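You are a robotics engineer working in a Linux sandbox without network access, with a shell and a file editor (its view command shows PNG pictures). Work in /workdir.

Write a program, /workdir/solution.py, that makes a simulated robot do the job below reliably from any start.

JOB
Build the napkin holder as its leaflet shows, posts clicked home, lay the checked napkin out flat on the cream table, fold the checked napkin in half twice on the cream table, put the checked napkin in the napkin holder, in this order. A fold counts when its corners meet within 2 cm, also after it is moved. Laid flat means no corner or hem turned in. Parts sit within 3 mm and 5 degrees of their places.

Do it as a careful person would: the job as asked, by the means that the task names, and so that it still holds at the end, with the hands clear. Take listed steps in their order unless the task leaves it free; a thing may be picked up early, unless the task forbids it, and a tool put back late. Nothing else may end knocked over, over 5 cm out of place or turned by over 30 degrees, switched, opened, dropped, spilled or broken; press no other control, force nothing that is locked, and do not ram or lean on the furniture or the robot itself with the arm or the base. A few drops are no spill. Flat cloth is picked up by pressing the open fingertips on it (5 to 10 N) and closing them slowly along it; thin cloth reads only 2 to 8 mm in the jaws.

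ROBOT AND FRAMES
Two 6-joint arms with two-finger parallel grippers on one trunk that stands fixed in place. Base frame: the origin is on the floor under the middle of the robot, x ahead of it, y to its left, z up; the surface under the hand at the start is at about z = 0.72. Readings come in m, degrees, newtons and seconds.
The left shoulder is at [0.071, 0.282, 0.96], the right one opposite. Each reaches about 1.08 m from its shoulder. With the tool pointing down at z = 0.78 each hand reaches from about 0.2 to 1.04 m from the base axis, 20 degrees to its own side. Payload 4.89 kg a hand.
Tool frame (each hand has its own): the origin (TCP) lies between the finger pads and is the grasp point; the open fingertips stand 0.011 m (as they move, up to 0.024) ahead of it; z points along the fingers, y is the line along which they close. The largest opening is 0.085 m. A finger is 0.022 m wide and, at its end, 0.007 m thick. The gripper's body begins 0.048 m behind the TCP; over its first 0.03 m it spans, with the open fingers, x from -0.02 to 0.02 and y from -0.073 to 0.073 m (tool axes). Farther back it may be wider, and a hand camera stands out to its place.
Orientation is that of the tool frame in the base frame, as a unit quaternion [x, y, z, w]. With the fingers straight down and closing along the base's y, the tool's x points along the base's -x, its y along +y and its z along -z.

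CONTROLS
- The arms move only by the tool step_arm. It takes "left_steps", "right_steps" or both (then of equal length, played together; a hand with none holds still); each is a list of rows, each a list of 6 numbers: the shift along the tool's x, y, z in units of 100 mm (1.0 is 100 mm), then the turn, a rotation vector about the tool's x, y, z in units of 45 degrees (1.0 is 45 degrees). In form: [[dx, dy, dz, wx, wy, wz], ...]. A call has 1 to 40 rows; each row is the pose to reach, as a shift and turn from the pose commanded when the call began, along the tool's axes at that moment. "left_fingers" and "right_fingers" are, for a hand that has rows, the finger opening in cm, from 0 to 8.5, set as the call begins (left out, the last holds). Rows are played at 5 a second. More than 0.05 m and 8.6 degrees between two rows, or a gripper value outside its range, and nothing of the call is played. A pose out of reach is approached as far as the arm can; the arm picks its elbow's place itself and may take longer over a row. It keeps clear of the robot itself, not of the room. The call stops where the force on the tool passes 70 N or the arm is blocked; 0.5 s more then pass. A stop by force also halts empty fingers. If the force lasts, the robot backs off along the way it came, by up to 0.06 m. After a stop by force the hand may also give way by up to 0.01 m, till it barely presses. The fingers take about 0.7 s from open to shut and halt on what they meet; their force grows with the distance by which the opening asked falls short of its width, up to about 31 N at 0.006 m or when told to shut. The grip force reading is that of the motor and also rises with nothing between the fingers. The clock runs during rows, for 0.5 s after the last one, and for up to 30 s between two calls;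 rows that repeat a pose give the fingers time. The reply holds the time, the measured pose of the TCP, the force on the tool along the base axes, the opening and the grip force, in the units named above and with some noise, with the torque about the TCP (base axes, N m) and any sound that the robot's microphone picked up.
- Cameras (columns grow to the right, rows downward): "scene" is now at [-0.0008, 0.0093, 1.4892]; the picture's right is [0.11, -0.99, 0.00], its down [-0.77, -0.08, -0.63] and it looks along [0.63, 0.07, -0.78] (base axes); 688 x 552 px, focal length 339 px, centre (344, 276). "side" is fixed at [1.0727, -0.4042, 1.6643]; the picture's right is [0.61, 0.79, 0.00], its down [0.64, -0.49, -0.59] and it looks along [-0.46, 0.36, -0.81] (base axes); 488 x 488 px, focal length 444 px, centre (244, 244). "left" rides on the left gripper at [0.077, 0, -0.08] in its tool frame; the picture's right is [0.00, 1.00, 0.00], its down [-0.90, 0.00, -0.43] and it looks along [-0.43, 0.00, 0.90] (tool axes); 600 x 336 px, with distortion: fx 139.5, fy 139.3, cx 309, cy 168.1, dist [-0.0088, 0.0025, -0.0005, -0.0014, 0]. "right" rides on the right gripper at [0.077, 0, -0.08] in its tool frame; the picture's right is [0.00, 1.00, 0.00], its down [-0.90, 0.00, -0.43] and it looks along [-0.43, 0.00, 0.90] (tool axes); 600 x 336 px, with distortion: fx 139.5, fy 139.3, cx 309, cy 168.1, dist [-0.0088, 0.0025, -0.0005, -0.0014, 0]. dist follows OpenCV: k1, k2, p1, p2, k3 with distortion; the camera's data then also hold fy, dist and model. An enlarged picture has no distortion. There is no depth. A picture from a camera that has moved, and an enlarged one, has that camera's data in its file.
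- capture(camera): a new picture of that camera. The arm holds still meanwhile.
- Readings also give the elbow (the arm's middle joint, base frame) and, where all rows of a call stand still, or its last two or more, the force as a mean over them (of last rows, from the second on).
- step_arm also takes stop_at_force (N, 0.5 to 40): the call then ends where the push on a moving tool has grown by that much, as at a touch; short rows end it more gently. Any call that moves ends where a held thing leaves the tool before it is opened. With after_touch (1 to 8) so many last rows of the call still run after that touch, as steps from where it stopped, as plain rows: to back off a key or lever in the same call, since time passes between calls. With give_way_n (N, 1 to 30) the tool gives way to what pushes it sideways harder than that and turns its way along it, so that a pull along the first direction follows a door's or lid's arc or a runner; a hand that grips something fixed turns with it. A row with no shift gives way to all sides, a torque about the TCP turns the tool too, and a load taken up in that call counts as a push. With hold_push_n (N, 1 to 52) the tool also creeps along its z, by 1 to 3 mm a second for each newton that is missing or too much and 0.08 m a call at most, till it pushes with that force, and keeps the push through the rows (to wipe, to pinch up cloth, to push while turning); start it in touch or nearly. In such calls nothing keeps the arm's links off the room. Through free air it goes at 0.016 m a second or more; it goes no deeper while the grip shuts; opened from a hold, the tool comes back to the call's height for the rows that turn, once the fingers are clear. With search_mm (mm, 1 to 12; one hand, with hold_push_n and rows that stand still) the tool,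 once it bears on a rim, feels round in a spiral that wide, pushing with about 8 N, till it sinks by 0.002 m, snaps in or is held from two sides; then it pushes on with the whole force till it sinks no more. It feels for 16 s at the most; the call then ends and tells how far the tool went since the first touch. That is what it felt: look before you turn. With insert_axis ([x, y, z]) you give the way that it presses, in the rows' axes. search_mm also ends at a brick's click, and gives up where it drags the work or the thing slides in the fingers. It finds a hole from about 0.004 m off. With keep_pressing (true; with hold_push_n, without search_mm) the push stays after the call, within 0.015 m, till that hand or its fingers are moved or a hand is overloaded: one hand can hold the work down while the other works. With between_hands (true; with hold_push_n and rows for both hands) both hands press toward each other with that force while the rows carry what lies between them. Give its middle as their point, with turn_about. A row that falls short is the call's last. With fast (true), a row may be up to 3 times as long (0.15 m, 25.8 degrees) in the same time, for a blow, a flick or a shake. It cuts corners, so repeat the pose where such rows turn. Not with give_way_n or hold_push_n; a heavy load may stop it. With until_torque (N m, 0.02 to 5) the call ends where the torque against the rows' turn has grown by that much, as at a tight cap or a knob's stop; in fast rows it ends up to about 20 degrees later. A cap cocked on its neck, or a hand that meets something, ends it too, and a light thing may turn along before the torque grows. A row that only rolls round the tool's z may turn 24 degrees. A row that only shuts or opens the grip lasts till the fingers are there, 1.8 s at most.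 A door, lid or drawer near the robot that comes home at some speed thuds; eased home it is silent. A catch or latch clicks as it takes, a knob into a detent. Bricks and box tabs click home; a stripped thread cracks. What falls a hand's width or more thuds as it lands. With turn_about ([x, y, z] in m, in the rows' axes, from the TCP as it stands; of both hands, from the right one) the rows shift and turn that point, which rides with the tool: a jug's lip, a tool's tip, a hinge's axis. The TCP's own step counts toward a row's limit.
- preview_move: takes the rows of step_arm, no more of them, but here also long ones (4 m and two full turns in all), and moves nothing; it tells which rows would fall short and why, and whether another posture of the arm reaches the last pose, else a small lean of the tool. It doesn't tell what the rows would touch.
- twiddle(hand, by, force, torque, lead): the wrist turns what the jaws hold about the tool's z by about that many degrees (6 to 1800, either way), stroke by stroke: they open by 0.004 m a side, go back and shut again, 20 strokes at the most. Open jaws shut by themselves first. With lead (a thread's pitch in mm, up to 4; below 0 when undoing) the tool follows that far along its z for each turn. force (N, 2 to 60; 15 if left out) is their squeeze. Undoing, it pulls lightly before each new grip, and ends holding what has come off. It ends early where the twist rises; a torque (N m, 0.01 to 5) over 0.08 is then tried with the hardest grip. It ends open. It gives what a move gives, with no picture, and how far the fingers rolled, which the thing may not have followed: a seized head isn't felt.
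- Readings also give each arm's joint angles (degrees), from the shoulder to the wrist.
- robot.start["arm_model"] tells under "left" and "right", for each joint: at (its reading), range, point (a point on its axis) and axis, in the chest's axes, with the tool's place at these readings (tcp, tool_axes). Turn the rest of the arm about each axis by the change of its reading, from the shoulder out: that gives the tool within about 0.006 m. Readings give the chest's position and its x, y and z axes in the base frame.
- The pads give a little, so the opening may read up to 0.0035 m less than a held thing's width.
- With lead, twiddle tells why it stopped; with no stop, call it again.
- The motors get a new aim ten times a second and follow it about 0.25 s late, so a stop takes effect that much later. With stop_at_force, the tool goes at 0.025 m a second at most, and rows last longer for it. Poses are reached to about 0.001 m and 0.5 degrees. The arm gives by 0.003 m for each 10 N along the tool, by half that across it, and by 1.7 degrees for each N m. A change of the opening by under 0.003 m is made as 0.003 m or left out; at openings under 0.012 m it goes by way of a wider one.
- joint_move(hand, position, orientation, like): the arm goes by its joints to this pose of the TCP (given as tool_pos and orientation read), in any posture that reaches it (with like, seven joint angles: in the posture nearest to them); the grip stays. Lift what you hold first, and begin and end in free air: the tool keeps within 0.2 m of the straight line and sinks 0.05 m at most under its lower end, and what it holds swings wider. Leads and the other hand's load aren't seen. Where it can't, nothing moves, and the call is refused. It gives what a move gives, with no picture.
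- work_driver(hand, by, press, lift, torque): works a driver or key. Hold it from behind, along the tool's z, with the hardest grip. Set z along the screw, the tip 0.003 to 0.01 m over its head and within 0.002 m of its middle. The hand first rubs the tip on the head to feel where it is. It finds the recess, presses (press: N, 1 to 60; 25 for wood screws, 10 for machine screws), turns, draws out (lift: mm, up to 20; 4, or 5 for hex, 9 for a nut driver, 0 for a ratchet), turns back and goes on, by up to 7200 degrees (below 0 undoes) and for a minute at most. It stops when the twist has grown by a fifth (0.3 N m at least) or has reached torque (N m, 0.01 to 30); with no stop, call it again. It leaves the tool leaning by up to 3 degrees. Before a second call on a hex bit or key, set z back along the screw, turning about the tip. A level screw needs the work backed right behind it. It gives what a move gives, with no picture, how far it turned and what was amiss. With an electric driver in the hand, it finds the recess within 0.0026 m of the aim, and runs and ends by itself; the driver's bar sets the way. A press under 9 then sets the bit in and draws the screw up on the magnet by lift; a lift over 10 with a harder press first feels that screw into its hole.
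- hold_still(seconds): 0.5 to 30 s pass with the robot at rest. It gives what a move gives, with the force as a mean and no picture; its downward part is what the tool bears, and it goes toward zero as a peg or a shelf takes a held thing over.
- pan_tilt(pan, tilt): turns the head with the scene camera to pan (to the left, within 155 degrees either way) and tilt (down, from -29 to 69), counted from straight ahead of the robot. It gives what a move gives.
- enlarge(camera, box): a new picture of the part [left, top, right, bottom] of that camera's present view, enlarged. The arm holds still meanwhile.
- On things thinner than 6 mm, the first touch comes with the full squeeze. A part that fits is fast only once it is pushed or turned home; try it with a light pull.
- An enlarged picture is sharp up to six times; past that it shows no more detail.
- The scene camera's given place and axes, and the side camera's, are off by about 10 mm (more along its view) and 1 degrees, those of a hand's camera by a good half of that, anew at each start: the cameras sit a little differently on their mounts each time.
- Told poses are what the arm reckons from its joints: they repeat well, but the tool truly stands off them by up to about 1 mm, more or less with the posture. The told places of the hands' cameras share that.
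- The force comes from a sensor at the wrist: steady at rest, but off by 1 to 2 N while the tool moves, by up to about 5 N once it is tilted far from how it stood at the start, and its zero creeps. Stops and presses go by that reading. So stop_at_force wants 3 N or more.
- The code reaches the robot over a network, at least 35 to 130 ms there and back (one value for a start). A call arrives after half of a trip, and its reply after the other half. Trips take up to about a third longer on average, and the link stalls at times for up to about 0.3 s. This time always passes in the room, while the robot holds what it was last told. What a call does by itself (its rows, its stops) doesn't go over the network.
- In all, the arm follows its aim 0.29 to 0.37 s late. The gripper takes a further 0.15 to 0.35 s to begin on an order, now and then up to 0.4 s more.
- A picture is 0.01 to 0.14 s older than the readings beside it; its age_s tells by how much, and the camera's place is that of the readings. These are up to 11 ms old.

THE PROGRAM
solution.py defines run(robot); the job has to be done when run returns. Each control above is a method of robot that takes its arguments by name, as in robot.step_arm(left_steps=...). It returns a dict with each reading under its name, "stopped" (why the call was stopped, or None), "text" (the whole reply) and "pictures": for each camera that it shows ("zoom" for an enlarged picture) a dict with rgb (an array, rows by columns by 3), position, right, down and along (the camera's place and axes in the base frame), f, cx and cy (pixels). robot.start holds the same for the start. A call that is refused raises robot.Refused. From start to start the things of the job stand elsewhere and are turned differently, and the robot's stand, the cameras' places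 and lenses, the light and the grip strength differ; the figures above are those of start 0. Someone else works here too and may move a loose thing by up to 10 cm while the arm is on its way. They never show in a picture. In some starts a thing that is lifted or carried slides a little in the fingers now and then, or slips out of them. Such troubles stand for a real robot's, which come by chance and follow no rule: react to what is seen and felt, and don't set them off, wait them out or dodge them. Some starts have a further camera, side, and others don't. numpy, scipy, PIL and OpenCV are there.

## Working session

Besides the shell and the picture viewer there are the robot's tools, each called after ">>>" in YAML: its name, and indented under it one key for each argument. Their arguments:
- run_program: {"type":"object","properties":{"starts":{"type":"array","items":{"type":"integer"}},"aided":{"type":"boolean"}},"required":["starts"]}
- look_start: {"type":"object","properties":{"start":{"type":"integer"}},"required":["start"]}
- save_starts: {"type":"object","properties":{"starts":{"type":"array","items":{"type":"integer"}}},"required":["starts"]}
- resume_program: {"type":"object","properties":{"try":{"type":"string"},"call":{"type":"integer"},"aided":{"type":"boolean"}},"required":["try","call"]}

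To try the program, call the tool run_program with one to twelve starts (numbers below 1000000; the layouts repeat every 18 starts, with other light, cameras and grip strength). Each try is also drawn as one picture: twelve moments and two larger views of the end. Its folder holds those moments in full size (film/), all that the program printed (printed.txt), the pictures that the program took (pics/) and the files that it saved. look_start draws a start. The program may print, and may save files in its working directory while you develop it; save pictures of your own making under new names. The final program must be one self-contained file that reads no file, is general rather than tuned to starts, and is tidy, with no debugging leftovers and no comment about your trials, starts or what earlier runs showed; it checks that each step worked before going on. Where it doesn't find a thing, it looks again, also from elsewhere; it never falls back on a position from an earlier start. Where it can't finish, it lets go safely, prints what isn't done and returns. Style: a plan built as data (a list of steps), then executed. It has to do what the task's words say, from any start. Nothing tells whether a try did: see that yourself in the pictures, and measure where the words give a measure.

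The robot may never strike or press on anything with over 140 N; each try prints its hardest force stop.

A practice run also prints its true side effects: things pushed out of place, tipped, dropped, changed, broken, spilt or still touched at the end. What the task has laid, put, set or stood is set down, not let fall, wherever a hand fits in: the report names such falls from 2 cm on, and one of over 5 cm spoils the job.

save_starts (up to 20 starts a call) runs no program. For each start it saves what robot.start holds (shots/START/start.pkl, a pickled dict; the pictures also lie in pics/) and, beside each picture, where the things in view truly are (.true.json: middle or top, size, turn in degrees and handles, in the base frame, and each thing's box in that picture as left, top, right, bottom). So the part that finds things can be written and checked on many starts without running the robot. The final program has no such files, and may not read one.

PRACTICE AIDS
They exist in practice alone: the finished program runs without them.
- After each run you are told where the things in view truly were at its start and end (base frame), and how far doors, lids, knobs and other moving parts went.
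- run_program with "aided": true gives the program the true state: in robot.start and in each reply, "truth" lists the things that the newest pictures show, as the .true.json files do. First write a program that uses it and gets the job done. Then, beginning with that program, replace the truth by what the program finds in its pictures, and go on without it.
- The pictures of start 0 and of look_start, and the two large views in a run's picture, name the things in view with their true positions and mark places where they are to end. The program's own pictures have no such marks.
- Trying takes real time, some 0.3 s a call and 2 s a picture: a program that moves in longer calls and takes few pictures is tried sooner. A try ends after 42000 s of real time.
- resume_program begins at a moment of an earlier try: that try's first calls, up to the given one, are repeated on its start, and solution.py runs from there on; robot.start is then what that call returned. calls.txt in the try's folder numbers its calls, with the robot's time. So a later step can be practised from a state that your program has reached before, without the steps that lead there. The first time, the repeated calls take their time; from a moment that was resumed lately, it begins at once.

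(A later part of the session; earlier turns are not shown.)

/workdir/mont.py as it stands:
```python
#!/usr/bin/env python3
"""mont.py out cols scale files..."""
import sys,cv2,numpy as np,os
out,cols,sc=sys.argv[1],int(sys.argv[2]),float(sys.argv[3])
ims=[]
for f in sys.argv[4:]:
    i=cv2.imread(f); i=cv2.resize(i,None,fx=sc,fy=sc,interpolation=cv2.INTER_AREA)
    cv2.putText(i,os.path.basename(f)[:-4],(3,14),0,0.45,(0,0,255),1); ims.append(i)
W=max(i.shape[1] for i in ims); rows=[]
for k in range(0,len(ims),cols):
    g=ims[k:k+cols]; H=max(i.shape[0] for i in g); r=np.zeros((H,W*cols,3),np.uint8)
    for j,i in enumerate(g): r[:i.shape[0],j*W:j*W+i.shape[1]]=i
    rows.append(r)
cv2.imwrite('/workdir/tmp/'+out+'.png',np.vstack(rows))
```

```bash
cd /workdir && cat src/outline.py src/main.py src/dev.py src/rs.py src/face.py
```

```text
# ---------------------------------------------------------------- the napkin's outline

SIDE, CHECK = 0.331, 0.083
Mark = collections.namedtuple("Mark", "place out corner")


class Outline:
    """The napkin as it lies, seen from above: `mask` and `stripes` are maps on the plan."""

    def __init__(self, plan, mask, stripes):
        contours, _ = cv2.findContours(mask.astype(np.uint8), cv2.RETR_EXTERNAL, cv2.CHAIN_APPROX_NONE)
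        rim = ndimage.gaussian_filter1d(plan.places(max(contours, key=len)[:, 0, ::-1]), 1.0, axis=0, mode="wrap")
        along = np.cumsum(np.linalg.norm(rim - np.roll(rim, 1, 0), axis=1))
        self.rim = np.column_stack([np.interp(np.arange(along[0], along[-1], 0.002), along, v) for v in rim.T])
        self.plan, self.mask, self.stripes = plan, mask, stripes & mask
        self.middle = plan.places(np.argwhere(mask).mean(0))
        self.share = mask.sum() * plan.cell ** 2 / SIDE ** 2
        self.depths = (ndimage.distance_transform_edt(mask) - ndimage.distance_transform_edt(~mask)) * plan.cell

    def depth(self, points):
        """How far the points lie inside the outline."""
        return ndimage.map_coordinates(self.depths, self.plan.cells(np.atleast_2d(points)).T, order=1, mode="nearest")

    def tips(self):
        """The outline's sharp points, as (place, way out, sharpness from 0 to 1)."""
        before, after = (np.roll(self.rim, shift, 0) - self.rim for shift in (18, -18))
        angles = np.abs(wrap(np.degrees(np.arctan2(before[:, 1], before[:, 0]) - np.arctan2(after[:, 1], after[:, 0]))))
        sharp = (angles == ndimage.minimum_filter1d(angles, 21, mode="wrap")) & (angles < 150)
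        sharp &= self.depth(self.rim + (before + after) / 2) > 0
        return [(self.rim[k], -unit(unit(before[k]) + unit(after[k])), float(ramp(angles[k], 150, 100)))
                for k in np.flatnonzero(sharp)]

    def crossings(self):
        """Where two stripes cross, each with the four ways in which the stripes lead off, in turn."""
        stripes, angles = cv2.GaussianBlur(self.stripes.astype(np.float32), (0, 0), 0.8), np.arange(0, 180, 6)
        runs = []
        for angle in angles:
            kernel = np.zeros((27, 27), np.float32)
            np.add.at(kernel, tuple(np.rint(13 + np.outer(direction(angle)[:2], np.linspace(-13, 13, 53))).astype(int)), 1 / 53)
            runs.append(cv2.filter2D(stripes, -1, kernel))
        pairs = list(itertools.product(range(15), range(11, 20)))
        both = functools.reduce(np.maximum, (np.minimum(runs[k], runs[(k + j) % 30]) for k, j in pairs))
        found = []
        for cell in np.argwhere((both > 0.6) & (both == ndimage.maximum_filter(both, 15))):
            here = ndimage.gaussian_filter1d([run[tuple(cell)] for run in runs], 1, mode="wrap")
            k, j = max(pairs, key=lambda pair: here[pair[0]] * here[sum(pair) % 30])
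            found.append((self.plan.places(cell), [direction(6 * k + 6 * j * (n % 2) + 180 * (n // 2)) for n in range(4)]))
        return found

    def hem_point(self, crossing, way):
        """The end of the stripe that leads off that way, if it meets the rim one check farther on, as at a hem."""
        steps = np.arange(0, CHECK + 0.014, 0.002)
        rays = [crossing + np.outer(steps, turn(UP, skew) @ way) for skew in range(-12, 13, 3)]
        shown = [self.stripes[tuple(np.rint(self.plan.cells(ray[5:33])).astype(int).T)].mean() for ray in rays]
        ray = rays[int(np.argmax(ndimage.gaussian_filter1d(shown, 1)))]
        outside = np.flatnonzero(self.depth(ray) < 0)
        return ray[outside[0]] if max(shown) > 0.7 and len(outside) and steps[outside[0]] > CHECK - 0.012 else None

    def marks(self):
        """The true corners and the points of true hems that lie on the rim."""
        found = []
        for crossing, ways in self.crossings():
            ends = [self.hem_point(crossing, way) for way in ways]
            for end, following in zip(ends, ends[1:] + ends[:1]):
                if end is not None:
                    found.append(Mark(end, unit(end - crossing), False))
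                    if following is not None:
                        found.append(Mark(end + following - crossing, unit(end + following - 2 * crossing), True))
        return found

    def band(self, angle):
        """The middle of the napkin along that heading if its hems ran across it, and how well the stripes agree."""
        normal = direction(angle)
        rim = (self.rim - self.middle) @ normal
        stripes = (self.plan.places(np.argwhere(self.stripes)) - self.middle) @ normal
        spare = (SIDE - np.ptp(rim)) / 2
        middles = (rim.max() + rim.min()) / 2 + np.linspace(-1, 1, 41) * max(spare, 0)

        def near(values, line):
            return np.exp(-((values - middles[:, None] - line) / 0.005) ** 2).sum(1)

        scores = sum(near(stripes, k * CHECK) for k in (-1, 0, 1)) + sum(near(rim, k * SIDE / 2) for k in (-1, 1))
        return scores.max() * ramp(spare, -0.02, -0.003), angle, middles[scores.argmax()]

    def corners(self):
        """Where the four corners would be, in turn, if nothing were turned in."""
        first = max(self.band(angle) for angle in np.arange(0, 180, 1.5))
        first = max(self.band(first[1] + angle) for angle in np.arange(-1, 1.1, 0.5))
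        second = max(self.band(first[1] + 90 + angle) for angle in np.arange(-8, 8.1, 0.5))
        normals = np.array([direction(first[1]), direction(second[1]), UP])
        return np.array([self.middle + np.linalg.solve(normals, (first[2] + a * SIDE / 2, second[2] + b * SIDE / 2, 0))
                         for a, b in ((1, 1), (-1, 1), (-1, -1), (1, -1))])

    def gaps(self):
        """Points along the hems' proper places, corners first, as (distance from the cloth, point, way out)."""
        centre, found = self.corners.mean(0), []
        for share, (corner, following) in itertools.product(np.arange(8) / 8, zip(self.corners, np.roll(self.corners, -1, 0))):
            point = corner + share * (following - corner)
            out = unit((corner + following) / 2 - centre) if share else unit(corner - centre)
            nearest = self.rim[np.linalg.norm(self.rim - point, axis=1).argmin()]
            found.append((-self.depth(point)[0], point, unit(out * 0.008 + point - nearest)))
        return found

    @property
    def roughly_square(self):
        return self.share > 0.72 and inside(self.corners, self.rim).min() > -0.022

    @property
    def flat(self):
        return self.share > 0.95 and max(gap for gap, _, _ in self.gaps()) < 0.012

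    def box(self):
        """The middle of the smallest rectangle around the outline and its two sides as vectors, the longer first."""
        corners = self.plan.places(cv2.boxPoints(cv2.minAreaRect(self.plan.cells(self.rim).astype(np.float32))))
        return corners.mean(0), *sorted((corners[1] - corners[0], corners[2] - corners[1]), key=norm, reverse=True)

    def measures(self, length, width):
        """Is it a rectangle of about that size?"""
        _, long, short = self.box()
        return (-0.022 < norm(long) - length < 0.02 and -0.022 < norm(short) - width < 0.02
                and self.share * SIDE ** 2 > 0.85 * norm(long) * norm(short))


def blueness(view, points):
    """How much bluer than the table the points look; NaN where they are out of the picture or behind the fingers."""
    red, _, blue = untinted(view)
    rays = (points - view.place) @ view.fingers[0][1][:3, :3]
    return np.where(-rays[..., 0] < 0.65 * rays[..., 2], view.sample(view.project(points), blue - red), np.nan)


def trace(view, middle, allowed, height=TABLE):
    """The napkin's outline, or None, and whether all of it shows. `allowed` tells at which points it may lie."""
    plan = Plan(middle, 0.45, 0.002, height + 0.003)
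    places = plan.grid()
    blue = blueness(view, places)
    shown = np.isfinite(blue)
    blue = np.where(shown & allowed(places), blue, 0)
    core = ndimage.binary_opening(blue > 0.42, iterations=2)
    labels, count = ndimage.label(ndimage.binary_dilation(core, iterations=5))
    if not count:
        return None, False
    near = labels == 1 + ndimage.sum(core, labels, range(1, count + 1)).argmax()
    mask = ndimage.binary_fill_holes(ndimage.binary_closing(near & (blue > 0.15), iterations=2))
    mask = ndimage.binary_opening(mask)
    if mask.sum() * plan.cell ** 2 < 0.004:
        return None, False
    red = plan.draw(view, view.logs[..., 0])
    stripes = cv2.morphologyEx(np.nan_to_num(red), cv2.MORPH_TOPHAT, np.ones((7, 7))) > 0.25
    return Outline(plan, mask, stripes), bool(ndimage.binary_erosion(shown, iterations=3)[mask].all())


# ---------------------------------------------------------------- the plan

Step = collections.namedtuple("Step", "name action arguments recovery attempts")


def recover_part(bench):
    sort_out_parts(bench)


def recover_napkin(bench):
    """Put the cloth down; tells the step to go back to if its folds are lost."""
    put_cloth_down(bench)
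    return LAY_FLAT if bench.folds < 0 else None


def clear_hands(bench):
    for hand in HANDS:
        bench.park(hand)


LAY_FLAT = Step("lay the napkin out flat", lay_flat, (), recover_napkin, 2)
PLAN = [
    Step("find the base and its parts", get_bearings, (), None, 3),
    Step("click the far left post home", fit_part, (("post", 0),), recover_part, 5),
    Step("click the far right post home", fit_part, (("post", 3),), recover_part, 5),
    Step("click the near left post home", fit_part, (("post", 1),), recover_part, 5),
    Step("click the near right post home", fit_part, (("post", 2),), recover_part, 5),
    Step("slide the left slat in", fit_part, (LEFT_SLAT,), recover_part, 5),
    Step("slide the right slat in", fit_part, (RIGHT_SLAT,), recover_part, 5),
    Step("slide the near slat in", fit_part, (NEAR_SLAT,), recover_part, 5),
    Step("slide the far slat in", fit_part, (FAR_SLAT,), recover_part, 5),
    Step("make room for the napkin", make_room, (), None, 3),
    LAY_FLAT,
    Step("fold the napkin in half", fold_once, (), recover_napkin, 5),
    Step("fold the napkin in half again", fold_again, (), recover_napkin, 5),
    Step("put the napkin in the holder", put_away, (), recover_napkin, 4),
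    Step("take the hands away", clear_hands, (), None, 2),
]


def run(robot):
    bench, failures, index, recovery = Bench(robot), collections.Counter(), 0, None
    while index < len(PLAN):
        step = PLAN[index]
        try:
            earlier, recovery = recovery and recovery(bench), None
            if earlier:
                index = PLAN.index(earlier)
                continue
            note('STEP', step.name, round(time.time() - T0))
            step.action(bench, *step.arguments)
            index += 1
        except (Trouble, robot.Refused) as trouble:
            print(f"{step.name}: {trouble}")
            note('TROUBLE', trouble)
            failures[index] += 1
            recovery = step.recovery
            if failures[index] >= step.attempts:
                print("Not done:", "; ".join(step.name for step in PLAN[index:]))
                return
    print("Done.", round(time.time() - T0))
import os, time, pickle
np.set_printoptions(precision=4, suppress=True, linewidth=150)
START = int(os.getcwd().split('start')[-1].split('_')[0]) if 'start' in os.getcwd() else -1
T0 = time.time()
_call = Rig.call
def _logged(self, name, **k):
    r = _call(self, name, **k)
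    self.n = getattr(self, 'n', 0) + 1
    extra = [l for l in r['text'].split('\n') if not l.startswith(('t:', 'left_', 'right_', 'chest', 'head', 'left j', 'right j')) and 'times; it has' not in l]
    with open('log.txt', 'a') as f:
        f.write(f"#{self.n} t={self.state['t']} real={time.time()-T0:.0f} {name} " + str({a: (len(b) if a.endswith('_steps') else b) for a, b in k.items()}) + ''.join(
            f" | {h[0]} {self.state[h+'_tool_pos']} F{self.state[h+'_ft_force']} o={self.state[h+'_opening']} g={self.state[h+'_gripper_force']}" for h in HANDS if h + '_steps' in k) + ' ' + ' / '.join(extra) + '\n')
    return r
Rig.call = _logged
def note(*a):
    with open('log.txt', 'a') as f:
        print('   >>', *a, file=f)
def truth(rig, name):
    return [t for t in rig.state.get('truth', []) if t['name'] == name]
def snap(rig, cam, p, rad, tag):
    "dev picture about world point p"
    if cam in HANDS:
        c = dict(f=139.5, cx=309, cy=168); d = apply(np.linalg.inv(rig.tool(cam)), p) - vec(.077, 0, -.08)
        v = vec(d[1], d @ vec(-.903, 0, -.43), d @ vec(-.43, 0, .903)); W, H = 600, 336
    else:
        if not hasattr(rig, 'sc') or rig.sc[0] != rig.state['head pan, tilt']:
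            rig.sc = rig.state['head pan, tilt'], rig.call('capture', camera='scene')['pictures']['scene']
        c = rig.sc[1]; d = p - c['position']; v = vec(d @ c['right'], d @ c['down'], d @ c['along']); H, W = c['rgb'].shape[:2]
    u = c['cx'] + c['f'] * v[0] / v[2]; w = c['cy'] + c['f'] * v[1] / v[2]; r = c['f'] * rad / v[2]
    rx = min(r * W / H, W / 2); r = min(r, H / 2); u = np.clip(u, rx, W - rx); w = np.clip(w, r, H - r)
    pic = rig.call('enlarge', camera=cam, box=[int(u - rx), int(w - r), int(u + rx), int(w + r)])['pictures']['zoom']
    cv2.imwrite(f's{rig.n:03d}_{tag}.png', pic['rgb'][:, :, ::-1])
    return pic
def dbg(view, tag, *things):
    global DBG
    DBG = globals().get('DBG', 0) + 1
    k = 2 if tag == 'stock' else 1
    im = cv2.resize(view.rgb, None, fx=k, fy=k, interpolation=cv2.INTER_CUBIC)
    for shape, frame in things:
        for p in visible_edges(view, shape, frame, [t for t in things if t[0] is not shape])[1]:
            cv2.circle(im, (int((p[0] * k + (k - 1) / 2) * 8), int((p[1] * k + (k - 1) / 2) * 8)), 5, (0, 255, 0), -1, cv2.LINE_AA, 3)
    cv2.imwrite(f'd{DBG:03d}_{tag}.jpg', im[:, :, ::-1])
    pickle.dump((dict(rgb=view.rgb, told=view.told, frame=view.frame, f=view.f, centre=view.centre, white=view.white, fingers=[(s.boxes, f) for s, f in view.fingers]), [(s.boxes, f) for s, f in things]), open(f'd{DBG:03d}_{tag}.pkl', 'wb'))
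    note('pic', DBG, tag)
LAST = {}
def _px(napkin, p):
    c = napkin.plan.cells(p); return int((napkin.plan.count - c[1]) * 2), int((napkin.plan.count - c[0]) * 2)
def dbg_cloth(bench, view, napkin, whole):
    global DBG
    DBG = globals().get('DBG', 0) + 1
    t = truth(bench.rig, 'checked napkin'); t = t[0] if t else None
    pickle.dump((dict(rgb=view.rgb, told=view.told, frame=view.frame, f=view.f, centre=view.centre, white=view.white, fingers=[(s.boxes, f) for s, f in view.fingers]), []), open(f'd{DBG:03d}_cloth.pkl', 'wb'))
    pickle.dump(dict(truth=t, table=bench.table, holder=bench.holder, spot=bench.spot, trail=bench.trail, back=(bench.back, bench.back_end), middle=None if napkin is None else napkin.middle, call=bench.rig.n, fitted=list(bench.fitted), eyes={h: (e.mount, e.trim, e.white, e.lens.f, e.lens.centre) for h, e in bench.eyes.items()}, more={k: v for k, v in vars(bench).items() if k not in ('rig', 'eyes', 'fitted', 'loose', 'load')}), open(f'd{DBG:03d}_state.pk', 'wb'))
    if napkin is None:
        cv2.imwrite(f'c{DBG:03d}.jpg', view.rgb[:, :, ::-1]); return note('pic', DBG, 'no napkin')
    im = np.nan_to_num(napkin.plan.draw(view, view.rgb.astype(np.float32)))[::-1, ::-1, ::-1].astype(np.uint8)
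    im = cv2.resize(im, None, fx=2, fy=2, interpolation=cv2.INTER_CUBIC)
    for p in napkin.rim[::3]: cv2.circle(im, _px(napkin, p), 1, (0, 255, 255), -1)
    sq = napkin.share > 0.6
    if sq: cv2.polylines(im, [np.array([_px(napkin, p) for p in napkin.corners])], True, (0, 160, 0), 1)
    for k, p in enumerate(t['own_corners'] if t else []): cv2.circle(im, _px(napkin, np.array(p)), 5, (0, 0, 255), 2); cv2.putText(im, str(k), _px(napkin, np.array(p) + (0.01, 0, 0)), 0, 0.6, (0, 0, 255), 2)
    _, a, b = napkin.box()
    text = f"#{bench.rig.n} a={napkin.share:.3f} box={norm(a):.3f}x{norm(b):.3f}" + (f" gap={max(g[0] for g in napkin.gaps()):.3f} sq={int(napkin.roughly_square)}" if sq else '') + (f" open={t['lies_open']} top={t['top_z']}" if t else '')
    u, v = _px(napkin, napkin.middle); u, v = np.clip(u, 270, 630), np.clip(v, 270, 630)
    LAST.update(im=im, napkin=napkin, name=f'c{DBG:03d}.jpg', crop=(slice(v - 270, v + 270), slice(u - 270, u + 270)))
    cv2.putText(im, text, (u - 268, v + 262), 0, 0.48, (0, 0, 0), 3); cv2.putText(im, text, (u - 268, v + 262), 0, 0.48, (255, 255, 255), 1)
    cv2.imwrite(LAST['name'], im[LAST['crop']])
    c = np.array(t['own_corners']) if t else None
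    note('cloth', DBG, text, '' if whole else 'CUT', '' if t is None else f"d={[round(1000 * norm(c[i] - c[j])) for i, j in ((0, 1), (1, 2), (2, 3), (3, 0), (0, 2), (1, 3))]} z={(1000 * (c[:, 2] - TABLE)).round().astype(int).tolist()}")
def dbg_plan(tag, tools):
    for hand, T in tools.items():
        p = apply(T, UP * 0.02); y = T[:3, 1] * (0.008 if tag == 'sweep' else 0.028)
        if LAST:
            cv2.line(LAST['im'], _px(LAST['napkin'], p - y), _px(LAST['napkin'], p + y), (255, 0, 255) if hand == 'left' else (0, 255, 0), 3)
            cv2.imwrite(LAST['name'], LAST['im'][LAST['crop']])
    note(tag, [(h[0], T[:2, 3].round(3).tolist(), round(swing_and_yaw(T[:3, :3])[1]), round(np.degrees(np.arccos(min(1, -T[2, 2]))))) for h, T in tools.items()])
def dbg_map(free):
    cv2.imwrite('map.png', cv2.resize(free[::-1, ::-1].astype(np.uint8) * 255, None, fx=2, fy=2, interpolation=cv2.INTER_NEAREST))
class Revived:
    def __init__(self, robot, start): self._r, self.start = robot, start
    def __getattr__(self, n): return getattr(self._r, n)
def revive(robot, run, number):
    "a Bench as it was at picture `number` of that run"
    s = pickle.load(open(f'/workdir/runs/{run}/d{number:03d}_state.pk', 'rb'))
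    start = dict(pickle.load(open('/workdir/shots/0/start.pkl', 'rb'))); start.update({k: v for k, v in robot.start.items() if k != 'pictures'})
    if 'eyes' not in s:
        start['pictures'] = {h: robot.capture(camera=h)['pictures'][h] for h in HANDS}
    bench = Bench(Revived(robot, start))
    if 'eyes' in s:
        for h in HANDS:
            e = bench.eyes[h]; e.mount, e.trim, e.white, e.lens.f, e.lens.centre = s['eyes'][h]
        bench.fitted = {k: POST if k[0] == 'post' else SLAT for k in s['fitted']}
        for k, v in s['more'].items(): setattr(bench, k, v)
    else:
        for l in open(f'/workdir/runs/{run}/log.txt'):
            if '>> calib' in l:
                bench.eyes[l.split()[2]].trim = jolted(np.eye(4), np.array(l.split('[')[1].split(']')[0].split(), float) / 1000)
        bench.fitted = {k: POST if k[0] == 'post' else SLAT for k in SEATS}
    bench.table, bench.holder, bench.spot, bench.trail = s['table'], s['holder'], s['spot'], s['trail']
    bench.back, bench.back_end = s['back']
    bench.napkin = None if s['middle'] is None else at_height(s['middle'], TABLE)
    return bench
def peek(bench, hand, middle, distance=0.4):
    "picture of the napkin by this hand, leaving the other where it is"
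    if 1:
        side = SIDES[hand]
        tool = bench.eyes[hand].aim(middle, distance, facing(0, 0, -side * 25), 0.07)
        bench.travel(hand, tool, fingers=0.085)
        view = bench.eyes[hand].look(area(middle, 0.24, 0))
    napkin, whole = trace(view, middle, lambda p: inside(bench.table, p) > -0.02)
    dbg_cloth(bench, view, napkin, whole)
    return napkin
def shots(bench, tag, hands=HANDS, box=(195, 90, 425, 280)):
    for h in hands:
        pic = bench.rig.call('enlarge', camera=h, box=list(box))['pictures']['zoom']
        cv2.imwrite(f's{bench.rig.n:03d}{h[0]}_{tag}.png', pic['rgb'][:, 60:-60, ::-1])
def tight(bench, hands, **k):
    for _ in range(3):
        if all(bench.rig.state[h + '_gripper_force'] > 12 for h in hands): break
        bench.rig.stay(hands, 2, **k)
    note('tight', [(bench.rig.opening(h), bench.rig.state[h + '_gripper_force']) for h in hands])
def beak(point, into, lean, opening, side):
    axes = leaning(-into, lean) @ facing(heading(into) + 90 * side)
    low = axes[:, 1] * -np.sign(axes[2, 1])
    return pose(point - low * (opening / 2 + 0.007) - axes[:, 2] * tip_reach(opening), axes)
def feel_table(bench, hand, tool):
    rig = bench.rig
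    rig.move(hand, shifted(tool, UP * 0.012), speed=0.1)
    rig.move(hand, shifted(tool, UP * 0.002), speed=0.02, stop_at_force=5)
    return UP * 0.002
SHALLOW = ((-0.17, 0.18, 0), (-0.16, 0.15, 0), (-0.065, 0.112, 0), (0.02, 0.028, 20), (0.05, 0.008, 35))
def fold1_plan(bench, corners, middle, way, tilts):
    k = int(np.argmax((corners + np.roll(corners, -1, 0))[:, 0]))
    hems = [(corners[(k + i) % 4], corners[(k + i + 1) % 4]) for i in (0, 2)]
    ends = [(a + b) / 2 for a, b in hems]; inward = unit(ends[1] - ends[0]) * 0.03
    points = dict(zip(HANDS, (ends[0] + inward, ends[1] - inward))); yaw = heading(-inward)
    tools = {}
    for h in HANDS:
        axes = facing(yaw, tilts[h]); tools[h] = touching(at_height(points[h] - axes[:, 0] * 0.011 * np.sign(tilts[h]), TABLE), axes, FOLD_BITE)
    centre = pose(at_height(sum(points.values()) / 2, TABLE), turn(UP, yaw))
    return tools, centre
def fold1(bench, napkin, middle, way=LEFT, tilts=dict(left=28, right=26)):
    rig = bench.rig; hands = list(HANDS)
    tools, centre = fold1_plan(bench, napkin.corners, middle, way, tilts)
    dbg_plan('fold', tools)
    hover(bench, tools, FOLD_BITE)
    pinch(bench, tools, {hand: np.zeros(3) for hand in hands}); tight(bench, hands, hold_push_n=6)
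    carry(bench, [{h: shifted(rig.tool(h), UP * 0.18) for h in hands}], 0.12)
    rig.follow({h: [shifted(rig.tool(h), centre[:3, 0] * side * 0.012)] for h, side in SIDES.items()}, speed=0.02, stop_at_force=3)
    held = {h: np.linalg.inv(shifted(centre, UP * 0.18)) @ rig.tool(h) for h in hands}
    carry(bench, [{h: pose(middle + way * s + UP * z, leaning(way, lean)) @ held[h] for h in hands} for s, z, lean in SHALLOW], 0.1)
    release(bench, hands, 0.02, way * 0.035 + UP * 0.02, way * 0.05 + UP * 0.1)
    rig.follow({h: [shifted(rig.tool(h), LEFT * side * 0.12 + UP * 0.05)] for h, side in SIDES.items()})
    bench.napkin = middle
    return see_napkin(bench)
def flip(start, line, u, share, height=0.115, rest=0.004):
    "pose at that share of turning the page; `start` is the shut hand's pose"
    g = apply(start, UP * 0.012); r = (line - g) @ u; phi = np.pi * share
    z = start[:3, 2]; roll = np.sign(np.cross(z, u) @ -UP) * 180 * share
    skew = heading(z - 2 * u * (z @ u)) - heading(z)
    axes = turn(UP, wrap(skew) * share) @ turn(z, roll) @ start[:3, :3]
    return pose(g + u * r * (1 - np.cos(phi)) + UP * (height * np.sin(phi) + rest * share) - axes[:, 2] * 0.012, axes)
def fold2(bench, napkin, lean=55, o=0.04):
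    rig = bench.rig
    middle, long, short = napkin.box(); middle = at_height(middle, TABLE)
    u, v = unit(long) * np.sign(long[0]), unit(short) * np.sign(short[1])
    def rim(p, d):
        s = np.arange(0, 0.2, 0.001); return p + d * s[np.argmax(napkin.depth(p + np.outer(s, d)) < 0)]
    near = [rim(middle + v * s, -u) for s in (0.05, -0.05)]; far = [rim(middle + v * s, u) for s in (0.05, -0.05)]
    edge = rim(near[0] + u * 0.022, v); side = rim(near[1] + u * 0.022, -v)
    tool = touching(edge - v * 0.008, facing(heading(-v) - 90), 0.044)
    hover(bench, {'left': tool}, 0.044)
    pinch(bench, {'left': tool}, {'left': -v * 0.021}); tight(bench, ['left'], hold_push_n=6)
    shots(bench, 'pinch', ['left'])
    axes = leaning(turn(UP, 12) @ v, 48) @ facing(heading(-v) - 78)
    left0 = pose(edge - v * 0.026 + UP * 0.012 - axes[:, 2] * TIP, axes)
    rig.move('left', shifted(left0, UP * 0.033), speed=0.05)
    hem = edge - u * 0.022; corner = side - u * 0.022
    entry = hem + unit(corner - hem) * 0.046; G = corner + (u + v) * 0.018
    o = 0.055; t = lambda p: beak(p, u, lean, o, 1)
    bench.travel('right', shifted(t(entry - u * 0.045), UP * 0.1 - v * 0.1), fingers=o)
    rig.move('right', shifted(t(entry - u * 0.045), UP * 0.03))
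    dz = feel_table(bench, 'right', t(entry - u * 0.045))
    shots(bench, 'before', ['right'])
    rig.move('right', shifted(t(entry + u * 0.03), dz), speed=0.04, stop_at_force=6)
    shots(bench, 'under', ['right'])
    rig.move('right', shifted(t((G + u * 0.012 + entry + u * 0.03) / 2), dz), speed=0.03, stop_at_force=6)
    shots(bench, 'half', ['right'])
    rig.move('right', shifted(t(G + u * 0.012), dz), speed=0.03, stop_at_force=6)
    shots(bench, 'traced', ['right'])
    rig.move('right', *[shifted(beak(G + turn(UP, a) @ u * 0.012, turn(UP, a) @ u, lean - a / 18, o, 1), dz) for a in range(8, 91, 8)] + [shifted(beak(G + v * 0.012, v, 50, o, 1), dz)], speed=0.1)
    shots(bench, 'turned', ['right'])
    rig.stay('right', 3, fingers=0.03); rig.move('right', shifted(beak(G + v * 0.012, v, 50, 0.03, 1), dz), speed=0.05)
    rig.stay('right', 5, fingers=0); tight(bench, ['right'])
    shots(bench, 'shut', ['right'])
    starts = dict(left=left0, right=rig.tool('right')); lines = dict(left=(near[0] + far[0]) / 2, right=(near[1] + far[1]) / 2)
    stops = [{h: flip(starts[h], lines[h], u, s) for h in HANDS} for s in np.arange(3, 25) / 24]
    carry(bench, stops[:10], 0.12); snap(rig, 'scene', middle + UP * 0.06, 0.2, 'up')
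    carry(bench, stops[10:], 0.12)
    shots(bench, 'down')
    rig.follow({h: [shifted(rig.tool(h), -rig.tool(h)[:3, 1] * -np.sign(rig.tool(h)[2, 1]) * 0.004)] for h in HANDS}, fingers=0.022, rest=4)
    rig.follow({h: [shifted(rig.tool(h), v * s * 0.04 + UP * 0.003), shifted(rig.tool(h), v * s * 0.08 + UP * 0.1)] for h, s in SIDES.items()}, speed=0.06)
    bench.napkin = middle + u * 0.083
    return see_napkin(bench)
```

```bash
cd /workdir && ls runs/047_*/ runs/050_*/ runs/051_*/ | head -100; cat show.sh; cat tmp/r29.py
```

```text
runs/047_start28/:
c001.jpg
c002.jpg
c003.jpg
calls.txt
d001_cloth.pkl
d001_state.pk
d002_cloth.pkl
d002_state.pk
d003_cloth.pkl
d003_state.pk
film
film.png
log.txt
pics
printed.txt
s029l_pinch.png
s035r_before.png
s037r_under.png
s039r_half.png
s041r_traced.png
s043r_turned.png
s047r_shut.png
s050_up.png
s052l_down.png
s053r_down.png
solution.py

runs/050_start28/:
c003.jpg
c004.jpg
calls.txt
d001_holder.jpg
d001_holder.pkl
d002_holder.jpg
d002_holder.pkl
d003_cloth.pkl
d003_state.pk
d004_cloth.pkl
d004_state.pk
film
film.png
log.txt
pics
printed.txt
s049r_before.png
s051r_under.png
s053r_traced.png
s057r_shut.png
solution.py

runs/051_start28/:
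c003.jpg
c004.jpg
calls.txt
d001_holder.jpg
d001_holder.pkl
d002_holder.jpg
d002_holder.pkl
d003_cloth.pkl
d003_state.pk
d004_cloth.pkl
d004_state.pk
film
film.png
log.txt
pics
printed.txt
s048r_before.png
s050r_under.png
s052r_traced.png
s056r_shut.png
solution.py
#!/bin/bash
# show.sh [cols scale]: notes and pictures of the newest run
cd /workdir; date; r=$(ls -d runs/[0-9]* | tail -1); echo $r
grep -E ">> " $r/log.txt | grep -v ">> pic" | cut -c7-170; grep -hE "short|limit|blocked|passed" $r/log.txt | cut -c1-40,150-330 | head -5; tail -3 $r/printed.txt
./mont.py out ${1:-4} ${2:-0.7} $(ls -tr $r/c[0-9]*.jpg $r/s*.png 2>/dev/null)
import sys,os,pickle
sys.path.insert(0,'/workdir/tmp'); sys.argv, ARGS = sys.argv[:1], sys.argv[1:]
from r28 import *
def strip(x,y,h,sense):
    w=direction(h); f=turn(UP,90*sense)@w; c=vec(x,y,TABLE)
    return [c+w*a*.1655+f*d*.083 for a,d in((-1,-1),(1,-1),(1,1),(-1,1))]
def fits(L,C,hy):
    bx,by=BASES[L]; lf=LEAF.get(L,(.16,.05)); C=np.array(C)
    if C[:,0].min()<bx-.245+.015 or C[:,1].max()>by+.62 or C[:,0].max()>bx+.3: return False
    if any(p[0]>bx+lf[0]-.02 and p[1]<by+lf[1]+.03 for p in np.r_[C,(C+np.roll(C,1,0))/2]): return False
    return C[:,1].min()>hy+.2
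def ev(L,x,y,h,sense,pivot,side,lean,show=False):
    bx,by=BASES[L]; hy=by-.45; C=strip(x,y,h,sense)
    if not fits(L,C,hy): return None
    return score(Turnover(C,pivot,side,lean),blocks(bx,by,hy,LEAF.get(L,(.16,.05))),show)
if __name__=='__main__':
  SKEW[:]=eval(os.environ.get('SK','0,-12'))
  if ARGS[0]=='show': print(ev(int(ARGS[1]),*map(float,ARGS[2:]),True))
  else:
   for L in map(int,ARGS[1:]) if ARGS[1:] else BASES:
    bx,by=BASES[L]; out=[]
    for sense,h,pivot,side,lean in eval(ARGS[0]):
        res=[]
        for x in np.arange(max(.42,bx-.245+.101),min(bx+.22,.85),.05):
          for y in np.arange(max(-.3,by-.1),min(.36,by+.46),.06):
            w=ev(L,x,y,h*-sense,sense,pivot,side*sense,lean)
            if w: res.append((q(w),round(x,2),round(y,2),w))
        res.sort(key=lambda r:-r[0])
        if res: out.append((res[0][0],f"{L} {sense,h,pivot,side,lean} n={len([r for r in res if r[0]>.9])} "+str(res[0][1:]).replace('np.float64','').replace('(','').replace(')','').replace("'",'')))
    for o in sorted(out,reverse=True)[:4]: print(round(o[0],1),o[1])
```

```bash
cd /workdir && ./mont.py out 4 0.8 runs/047_start28/s029l_pinch.png runs/047_start28/s035r_before.png runs/047_start28/s037r_under.png runs/047_start28/s047r_shut.png runs/050_start28/s049r_before.png runs/050_start28/s051r_under.png runs/051_start28/s048r_before.png runs/051_start28/s050r_under.png; cat tmp/r28.py
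```

```text
import sys,os,pickle
sys.path.insert(0,'/workdir'); import lib
os.chdir('/workdir/tmp/mock')
G=lib.load('core','eye','fit','find','outline','bench','build','cloth','dev','page','fold'); globals().update(G)
class R: start=pickle.load(open('/workdir/shots/10/start.pkl','rb'))
b=Bench(R); A=b.rig.arms
BASES={0:(.67,.046),1:(.79,.045),2:(.84,.045),3:(.69,.045),4:(.59,-.355),5:(.74,-.005),6:(.64,-.105),7:(.44,-.105),8:(.69,-.055),9:(.49,.145),10:(.84,-.305),11:(.84,-.205),13:(.89,.045),14:(.59,-.455),15:(.84,-.055),16:(.54,-.005)}
LEAF={7:(.15,-.04),9:(.2,.01),16:(.15,-.08),4:(.19,.08),14:(.24,.04),6:(.14,-.13),0:(.19,-.06),3:(.18,.09),8:(.2,-.02),5:(.22,-.08),10:(.17,.07),13:(.25,-.05)}
def blocks(bx,by,hy,lf):
    return dict(pole=block((-0.03, 0, 0.5), (0.06, 0.035, 0.9)),plat=block((-0.1,0,0.4),(0.28,0.7,0.4)),left=block((1,by+.78+1,.42),(1-(bx-.245),1,.5)),sill=block((bx+.33+1,0,1.83),(1,3,1)),
      holder=block((bx,hy,.75),(.127,.127,.03)),leaf=block(vec(bx+lf[0],by+lf[1]+.01-2,TABLE)+turn((0,1,0),30)[:,0],(1,2,.33),turn((0,1,0),30)))
def room(h,t,bl):
    balls=hand_balls(.04).copy(); balls[:,:3]=apply(t,balls[:,:3]); balls=np.r_[balls,np.c_[A[h].solve(t)[1][2:],np.full(3,.06)]]
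    r={k:room_around(balls,[v]) for k,v in bl.items()}; k=min(r,key=r.get); return r[k],k
def score(plan,bl,show=False):
    w=[(99,''),(1,''),(1,'')]
    for i,T in enumerate(plan.moments()):
        m={h:A[h].margin(t) for h,t in T.items()}; ok=min(m.values())>-90
        ap=apart2(b,T,{h:.046 if abs(t[2,3])<.775 else 0 for h,t in T.items()}) if ok and len(T)==2 else 1
        ro=min(room(h,t,bl) for h,t in T.items()) if ok else (1,'')
        if show: print(i,{h[0]:(round(m[h]),round(A[h].yaw(T[h]))) for h in T},round(ap,3),round(ro[0],3),ro[1])
        w=[min(w[0],(round(min(m.values())),f'{i}{min(m,key=m.get)[0]}')),min(w[1],(round(ap,3),str(i))),min(w[2],(round(ro[0],3),f'{i}{ro[1]}'))]
    return w
def square(x,y,beta=0,half=0): 
    return np.array([vec(x,y,TABLE)+turn(UP,beta)@vec(i*.1655,(j*.1655 if not half else (0 if j==half else -half*.1655)),0) for i,j in((1,1),(-1,1),(-1,-1),(1,-1))])
def both(L,x,y,sense,skew,show=False,beta=0,pivot=105):
    bx,by=BASES[L]; bl=blocks(bx,by,max(by-.48,min(by,y-.45)),LEAF.get(L,(.16,.05)))
    return [min(a,(c[0],'II'+c[1])) for a,c in zip(score(FirstFold(square(x,y,beta),sense,skew),bl,show),score(SecondFold(square(x,y,beta,sense),sense,pivot),bl,show))]
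def q(w): return min(w[0][0]/10,w[1][0]/.004,w[2][0]/.01+1)

def q(w): return min(w[0][0]/10,(w[1][0]+.006)/.008,w[2][0]/.02+1)
if __name__=='__main__':
  if len(sys.argv)>4: print(both(int(sys.argv[1]),*map(float,sys.argv[2:4]),int(sys.argv[4]),float(sys.argv[5]),True))
  else:
    G['jaw_pose'].__globals__['LEAN']=float(sys.argv[1]); skew=float(sys.argv[2]); pivot=float(sys.argv[3])
    for L,(bx,by) in BASES.items():
      out=[]
      for sense in (1,-1):
        res=[]
        for x in np.arange(max(.48,bx-.245+.175),max(min(bx+.15,.72),bx-.245+.181),.03):
          for y in np.arange(by-.06,by+.33,.03):
              lf=LEAF.get(L,(.16,.05))
              if x+.18>bx+lf[0] and y-.18<by+lf[1]: continue
              w=both(L,x,y,sense,skew,pivot=pivot); res.append((q(w),round(x,2),round(y,2),w))
        res.sort(key=lambda r:-r[0]); out.append((res[0][0],f"{L} {sense} n={len([r for r in res if r[0]>.7])} "+str(res[0][1:]).replace('np.float64','').replace('(','').replace(')','').replace("'",'')))
      print(' || '.join(o[1] for o in sorted(out,reverse=True)))
```

View /workdir/tmp/out.png

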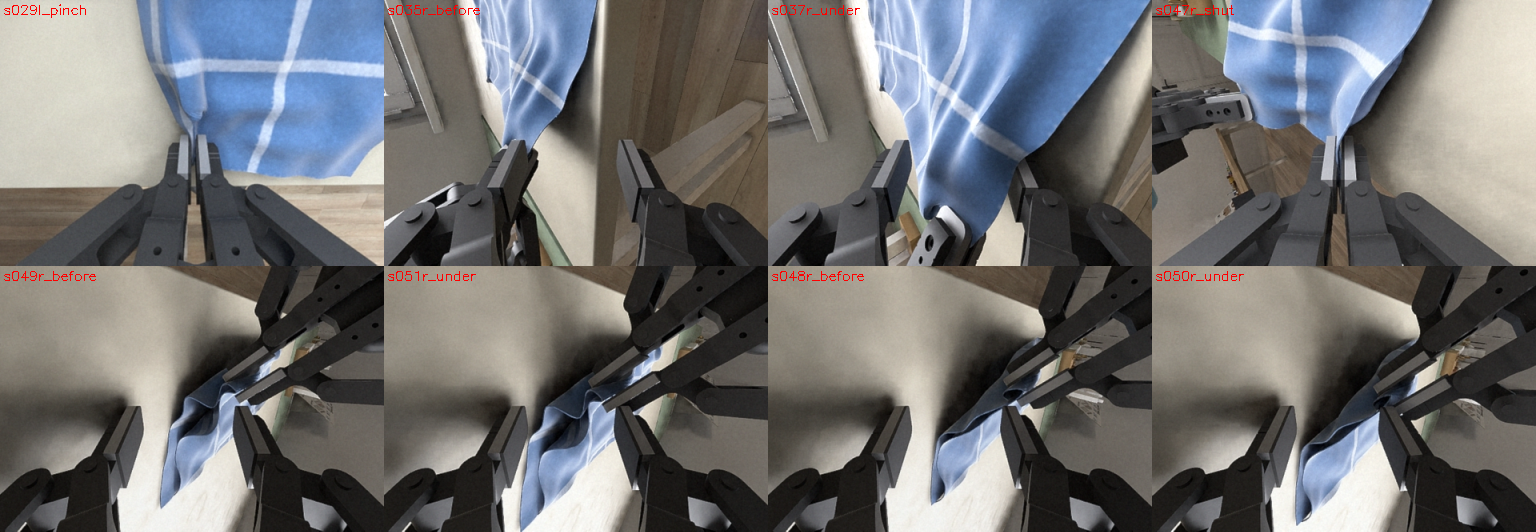

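```bash
cd /workdir && grep -nE "^#(4[0-9]|5[0-7]) " runs/051_start28/log.txt | cut -c1-330; echo; grep -nE "^#(4[6-9]|5[0-3]) " runs/050_start28/log.txt | cut -c1-330; grep ">> corners" runs/05[01]_start28/log.txt
```

```text
55:#40 t=1208.1 real=311 step_arm {'left_steps': 4} | l [0.6367, -0.2897, 0.7696] F[-0.1, 0.8, 0.4] o=0.0445 g=0.1 
56:#41 t=1209.8 real=315 step_arm {'stop_at_force': 6, 'left_steps': 5} | l [0.6381, -0.2891, 0.7464] F[-0.3, 0.9, 0.5] o=0.0445 g=0.0 
57:#42 t=1211.3 real=325 step_arm {'hold_push_n': 6, 'left_steps': 4} | l [0.6381, -0.2908, 0.7449] F[-0.6, 1.7, 4.0] o=0.0445 g=0.4 
58:#43 t=1216.3 real=364 step_arm {'hold_push_n': 6, 'left_steps': 21, 'left_fingers': 0.8} | l [0.6596, -0.2911, 0.7469] F[-1.8, 0.1, 5.4] o=0.0104 g=15.5 
59:#44 t=1218.0 real=378 step_arm {'left_steps': 3, 'left_fingers': 0.0} | l [0.66, -0.2911, 0.7469] F[-0.4, 0.2, 5.4] o=0.0091 g=24.5 
62:#45 t=1220.3 real=395 step_arm {'left_steps': 7} | l [0.6431, -0.2955, 0.7862] F[0.6, 1.2, 0.2] o=0.0091 g=23.2 
63:#46 t=1224.3 real=423 step_arm {'right_steps': 12, 'right_fingers': 5.5} | r [0.6742, -0.4026, 0.8415] F[-0.4, -1.9, -0.2] o=0.0547 g=0.1 
64:#47 t=1229.6 real=460 step_arm {'stop_at_force': 6, 'right_steps': 8} | r [0.6746, -0.3607, 0.7626] F[-0.2, -2.2, -0.1] o=0.0547 g=0.1 
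65:#48 t=1229.6 real=461 enlarge {'camera': 'right', 'box': [195, 90, 425, 280]} 
66:#49 t=1231.7 real=475 step_arm {'stop_at_force': 6, 'right_steps': 10} | r [0.6749, -0.3377, 0.7622] F[0.5, -3.2, -0.8] o=0.0557 g=0.1 stopped in row 5 (right hand): the force on the tool changed by as much as was asked; the commanded pose now lies on the row's line, as far along as the tool got
67:#50 t=1231.7 real=476 enlarge {'camera': 'right', 'box': [195, 90, 425, 280]} 
68:#51 t=1235.5 real=504 step_arm {'right_steps': 15, 'left_steps': 15} | l [0.6441, -0.2961, 0.7533] F[-0.1, 0.6, 0.3] o=0.0091 g=23.3 | r [0.776, -0.288, 0.7619] F[-0.6, -2.3, 0.0] o=0.0547 g=0.1 
69:#52 t=1235.5 real=505 enlarge {'camera': 'right', 'box': [195, 90, 425, 280]} 
70:#53 t=1237.5 real=522 step_arm {'right_steps': 3, 'right_fingers': 3.0} | r [0.7759, -0.288, 0.762] F[-0.8, -2.1, 0.1] o=0.0301 g=0.0 
71:#54 t=1238.7 real=531 step_arm {'right_steps': 2} | r [0.7784, -0.2982, 0.7532] F[-0.2, -1.7, 0.0] o=0.0301 g=0.1 
72:#55 t=1241.0 real=552 step_arm {'right_steps': 5, 'right_fingers': 0.0} | r [0.7784, -0.2983, 0.7532] F[-0.3, -1.8, -0.2] o=0.0 g=22.4 
74:#56 t=1241.0 real=553 enlarge {'camera': 'right', 'box': [195, 90, 425, 280]} 
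77:#57 t=1245.5 real=586 step_arm {'left_steps': 18, 'right_steps': 18} | l [0.6468, -0.1489, 0.8628] F[0.0, 0.6, 0.2] o=0.0088 g=22.0 | r [0.7784, -0.1556, 0.8677] F[0.2, -0.3, -0.2] o=0.0 g=22.4 

63:#46 t=1221.7 real=4093 step_arm {'left_steps': 7} | l [0.6453, -0.2956, 0.7747] F[0.1, 0.8, 0.1] o=0.0104 g=27.8 
64:#47 t=1224.9 real=4115 step_arm {'right_steps': 12, 'right_fingers': 5.5} | r [0.6735, -0.4015, 0.8424] F[-0.1, -2.4, -0.4] o=0.0552 g=0.0 
65:#48 t=1229.3 real=4147 step_arm {'stop_at_force': 6, 'right_steps': 8} | r [0.6748, -0.3643, 0.7619] F[-0.1, -2.1, -0.4] o=0.0552 g=0.1 
66:#49 t=1229.3 real=4148 enlarge {'camera': 'right', 'box': [195, 90, 425, 280]} 
67:#50 t=1231.5 real=4165 step_arm {'stop_at_force': 6, 'right_steps': 10} | r [0.6761, -0.3375, 0.7625] F[1.1, -4.1, 0.9] o=0.0557 g=0.1 stopped in row 5 (right hand): the force on the tool changed by as much as was asked (hand on the other arm); the commanded pose now lies on the row's line, as far along as the tool got
68:#51 t=1231.5 real=4166 enlarge {'camera': 'right', 'box': [195, 90, 425, 280]} 
69:#52 t=1235.1 real=4194 step_arm {'right_steps': 14} | r [0.7721, -0.2939, 0.7615] F[-5.9, -2.7, 1.8] o=0.0552 g=0.1 
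70:#53 t=1235.1 real=4195 enlarge {'camera': 'right', 'box': [195, 90, 425, 280]} 
runs/050_start28/log.txt:   >> corners [[0.6306, -0.3185, 0.72], [0.6398, 0.0208, 0.72], [0.8051, 0.0248, 0.72], [0.7935, -0.3285, 0.72]]
runs/051_start28/log.txt:   >> corners [[0.6296, -0.3188, 0.72], [0.6359, 0.0202, 0.72], [0.7948, 0.0217, 0.72], [0.7964, -0.3215, 0.72]]
```

```bash
cd /workdir; ls runs/051_start28/pics runs/050_start28/pics runs/047_start28/pics | grep -i zoom | grep png; cat runs/051_start28/pics/$(ls runs/051_start28/pics | grep -i zoom | grep json | tail -1); cat src/eye.py; grep -n "def tip_reach" -A28 src/*.py | head -60
```

```text
573_zoom.png
578_zoom.png
599_zoom.png
605_zoom.png
611_zoom.png
613_zoom.png
615_zoom.png
617_zoom.png
619_zoom.png
623_zoom.png
626_zoom.png
628_zoom.png
629_zoom.png
634_zoom.png
572_zoom.png
577_zoom.png
586_zoom.png
595_zoom.png
614_zoom.png
625_zoom.png
627_zoom.png
629_zoom.png
633_zoom.png
573_zoom.png
578_zoom.png
587_zoom.png
595_zoom.png
613_zoom.png
625_zoom.png
627_zoom.png
629_zoom.png
633_zoom.png
{"position": [0.713, -0.3735, 0.7995], "right": [-0.0883, 0.5641, 0.821], "down": [0.9477, -0.2061, 0.2436], "along": [0.3066, 0.7996, -0.5164], "f": 241.0, "cx": 297.2, "cy": 136.0, "age_s": 0.053}

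# ---------------------------------------------------------------- pictures

class View:
    """An undistorted picture; `frame` holds the camera's place and its right, down and along axes."""

    def __init__(self, picture, trim=np.eye(4), white=None):
        self.rgb, self.white = picture["rgb"], white
        self.told = camera_frame(picture)
        self.frame = self.told @ trim
        self.f, self.centre = picture["f"], vec(picture["cx"], picture["cy"]) - 0.5
        self.logs = np.log(cv2.GaussianBlur(self.rgb.astype(np.float32), (0, 0), 0.7) + 12)
        self.fingers = []

    @property
    def place(self):
        return self.frame[:3, 3]

    def project(self, points):
        local = (np.asarray(points) - self.place) @ self.frame[:3, :3]
        return self.centre + self.f * local[..., :2] / np.maximum(local[..., 2:], 1e-4)

    def scale(self, points):
        """Pixels to the metre at these points."""
        return self.f / np.maximum((points - self.place) @ self.frame[:3, 2], 0.02)

    def sample(self, pixels, image=None):
        """Colours at the pixels; NaN outside the picture."""
        image = self.rgb.astype(np.float32) if image is None else image
        grid = pixels.astype(np.float32).reshape(len(pixels), -1, 2)
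        colours = cv2.remap(image, grid, None, cv2.INTER_LINEAR, borderValue=(np.nan,) * 3)
        return colours.reshape(pixels.shape[:-1] + image.shape[2:])


def camera_frame(picture):
    axes = np.column_stack([picture["right"], picture["down"], picture["along"]])
    return pose(picture["position"], Rotation.from_matrix(axes).as_matrix())


class Eye:
    """The camera on one hand; `trim` corrects its told place and `white` is the table's tint in it."""

    def __init__(self, rig, hand):
        self.rig, self.hand = rig, hand
        self.lens = View(rig.robot.start["pictures"][hand])
        self.mount = np.linalg.inv(rig.tool(hand)) @ self.lens.told
        self.trim, self.white = np.eye(4), None

    def look(self, points=None):
        """An enlarged picture that takes in the points as far as it can, or else the whole view."""
        tool, size = self.rig.tool(self.hand), vec(*self.lens.rgb.shape[1::-1])
        low, high = vec(0, 0), size
        if points is not None:
            self.lens.frame = tool @ self.mount @ self.trim
            pixels = self.lens.project(points).clip(0, size)
            low, high = pixels.min(0), pixels.max(0)
        half = np.maximum((high - low) / 2, 24)
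        middle = ((low + high) / 2).clip(half, size - half)
        box = np.r_[np.floor(middle - half), np.ceil(middle + half)].astype(int).tolist()
        picture = self.rig.call("enlarge", camera=self.hand, box=box)["pictures"]["zoom"]
        # The camera's place is reckoned from the tool's reading, so that the two can't disagree.
        place = self.rig.place(self.hand) + camera_frame(picture)[:3, :3] @ self.mount[:3, :3].T @ self.mount[:3, 3]
        view = View({**picture, "position": place}, self.trim, self.white)
        view.fingers = [(fingers_shape(round(self.rig.opening(self.hand), 3)), tool)]
        if self.white is None:
            view.white = self.white = table_white(view)
        return view

    def aim(self, target, distance, axes, slope=0.2):
        """The tool pose with these axes whose camera sees the target, at that slope towards the fingers."""
        return pose(target - axes @ (unit((-slope, 0, 1)) * distance + self.mount[:3, 3]), axes)
src/cl0.py:49:def tip_reach(o):
src/cl0.py-50-    return float(np.interp(o, [0, .02, .035, .045, .06, .07, .08, .085], [.024, .0242, .0235, .022, .019, .016, .0128, .011]))
src/cl0.py-51-def pinch(rig, frames, opening=0.06, push=6, rows=4):
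src/cl0.py-52-    tcp = {h: shifted(F, -F[:3, 2] * tip_reach(opening)) for h, F in frames.items()}
src/cl0.py-53-    rig.follow({h: [shifted(F, UP * 0.09), shifted(F, UP * 0.007)] for h, F in tcp.items()}, fingers=opening)
src/cl0.py-54-    rig.stay(list(frames), 5, hold_push_n=push)
src/cl0.py-55-    rig.stay(list(frames), rows, fingers=0, hold_push_n=push)
src/cl0.py-56-    note('pinch', [rig.opening(h) for h in frames])
src/cl0.py-57-    return min(rig.opening(h) for h in frames) > 0.0005
src/cl0.py-58-def stroke(rig, starts, ends, push=3, yaws=None):
src/cl0.py-59-    "shut fingertips stroke the cloth"
src/cl0.py-60-    F = {h: pose(at_height(starts[h], TABLE + 0.024), facing(yaws[h] if yaws else 0)) for h in starts}
src/cl0.py-61-    rig.follow({h: [shifted(F[h], UP * 0.05), shifted(F[h], UP * 0.006)] for h in F}, fingers=0)
src/cl0.py-62-    rig.stay(list(F), 4, hold_push_n=push)
src/cl0.py-63-    rig.follow({h: [shifted(rig.tool(h), at_height(ends[h] - starts[h], 0))] for h in F}, speed=0.05, hold_push_n=push)
src/cl0.py-64-    note('stroke', [rig.force(h) for h in F])
src/cl0.py-65-    rig.follow({h: [shifted(rig.tool(h), UP * 0.05)] for h in F})
src/cl0.py-66-def close_up(rig, hand, p, tag, yaw=0):
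src/cl0.py-67-    F = pose(vec(0, 0, 0), facing(yaw, 0)); F[:3, 3] = at_height(p, TABLE + 0.10) + direction(yaw) * 0.035
src/cl0.py-68-    rig.move(hand, F, fingers=0.085 if rig.opening(hand) > 0.01 else None)
src/cl0.py-69-    snap(rig, hand, at_height(p, TABLE), 0.05, tag); t = truth(rig, 'checked napkin')
src/cl0.py-70-    note(tag, t and (t[0]['own_corners'], t[0]['lies_open'], t[0]['top_z']))
src/cl0.py-71-def pin(rig, hand, p, yaw=0, push=8):
src/cl0.py-72-    F = pose(at_height(p, TABLE + 0.024), facing(yaw))
src/cl0.py-73-    rig.move(hand, shifted(F, UP * 0.06), shifted(F, UP * 0.006), fingers=0)
src/cl0.py-74-    rig.stay(hand, 5, hold_push_n=push, keep_pressing=True)
--
src/fit.py:142:def tip_reach(opening):
src/fit.py-143-    """How far the fingertips stand ahead of the TCP."""
src/fit.py-144-    return float(np.interp(opening, (0.02, 0.035, 0.045, 0.06, 0.07, 0.085), (TIP, 0.0235, 0.022, 0.019, 0.016, 0.011)))
src/fit.py-145-
src/fit.py-146-
src/fit.py-147-@functools.cache
src/fit.py-148-def fingers_shape(opening):
src/fit.py-149-    tip, boxes = tip_reach(opening), [(0, 0, -0.08, 0.022, 0.075, 0.035)]
src/fit.py-150-    for side in (-1, 1):
src/fit.py-151-        boxes += [(0, side * (opening / 2 + 0.0035), tip - 0.019, 0.012, 0.0045, 0.02),
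src/fit.py-152-                  (0, side * (opening / 2 + 0.01), tip - 0.035, 0.012, 0.006, 0.024),
src/fit.py-153-                  (0, side * (opening / 2 + 0.02), tip - 0.058, 0.02, 0.022, 0.016)]
src/fit.py-154-    return Shape(boxes)
```

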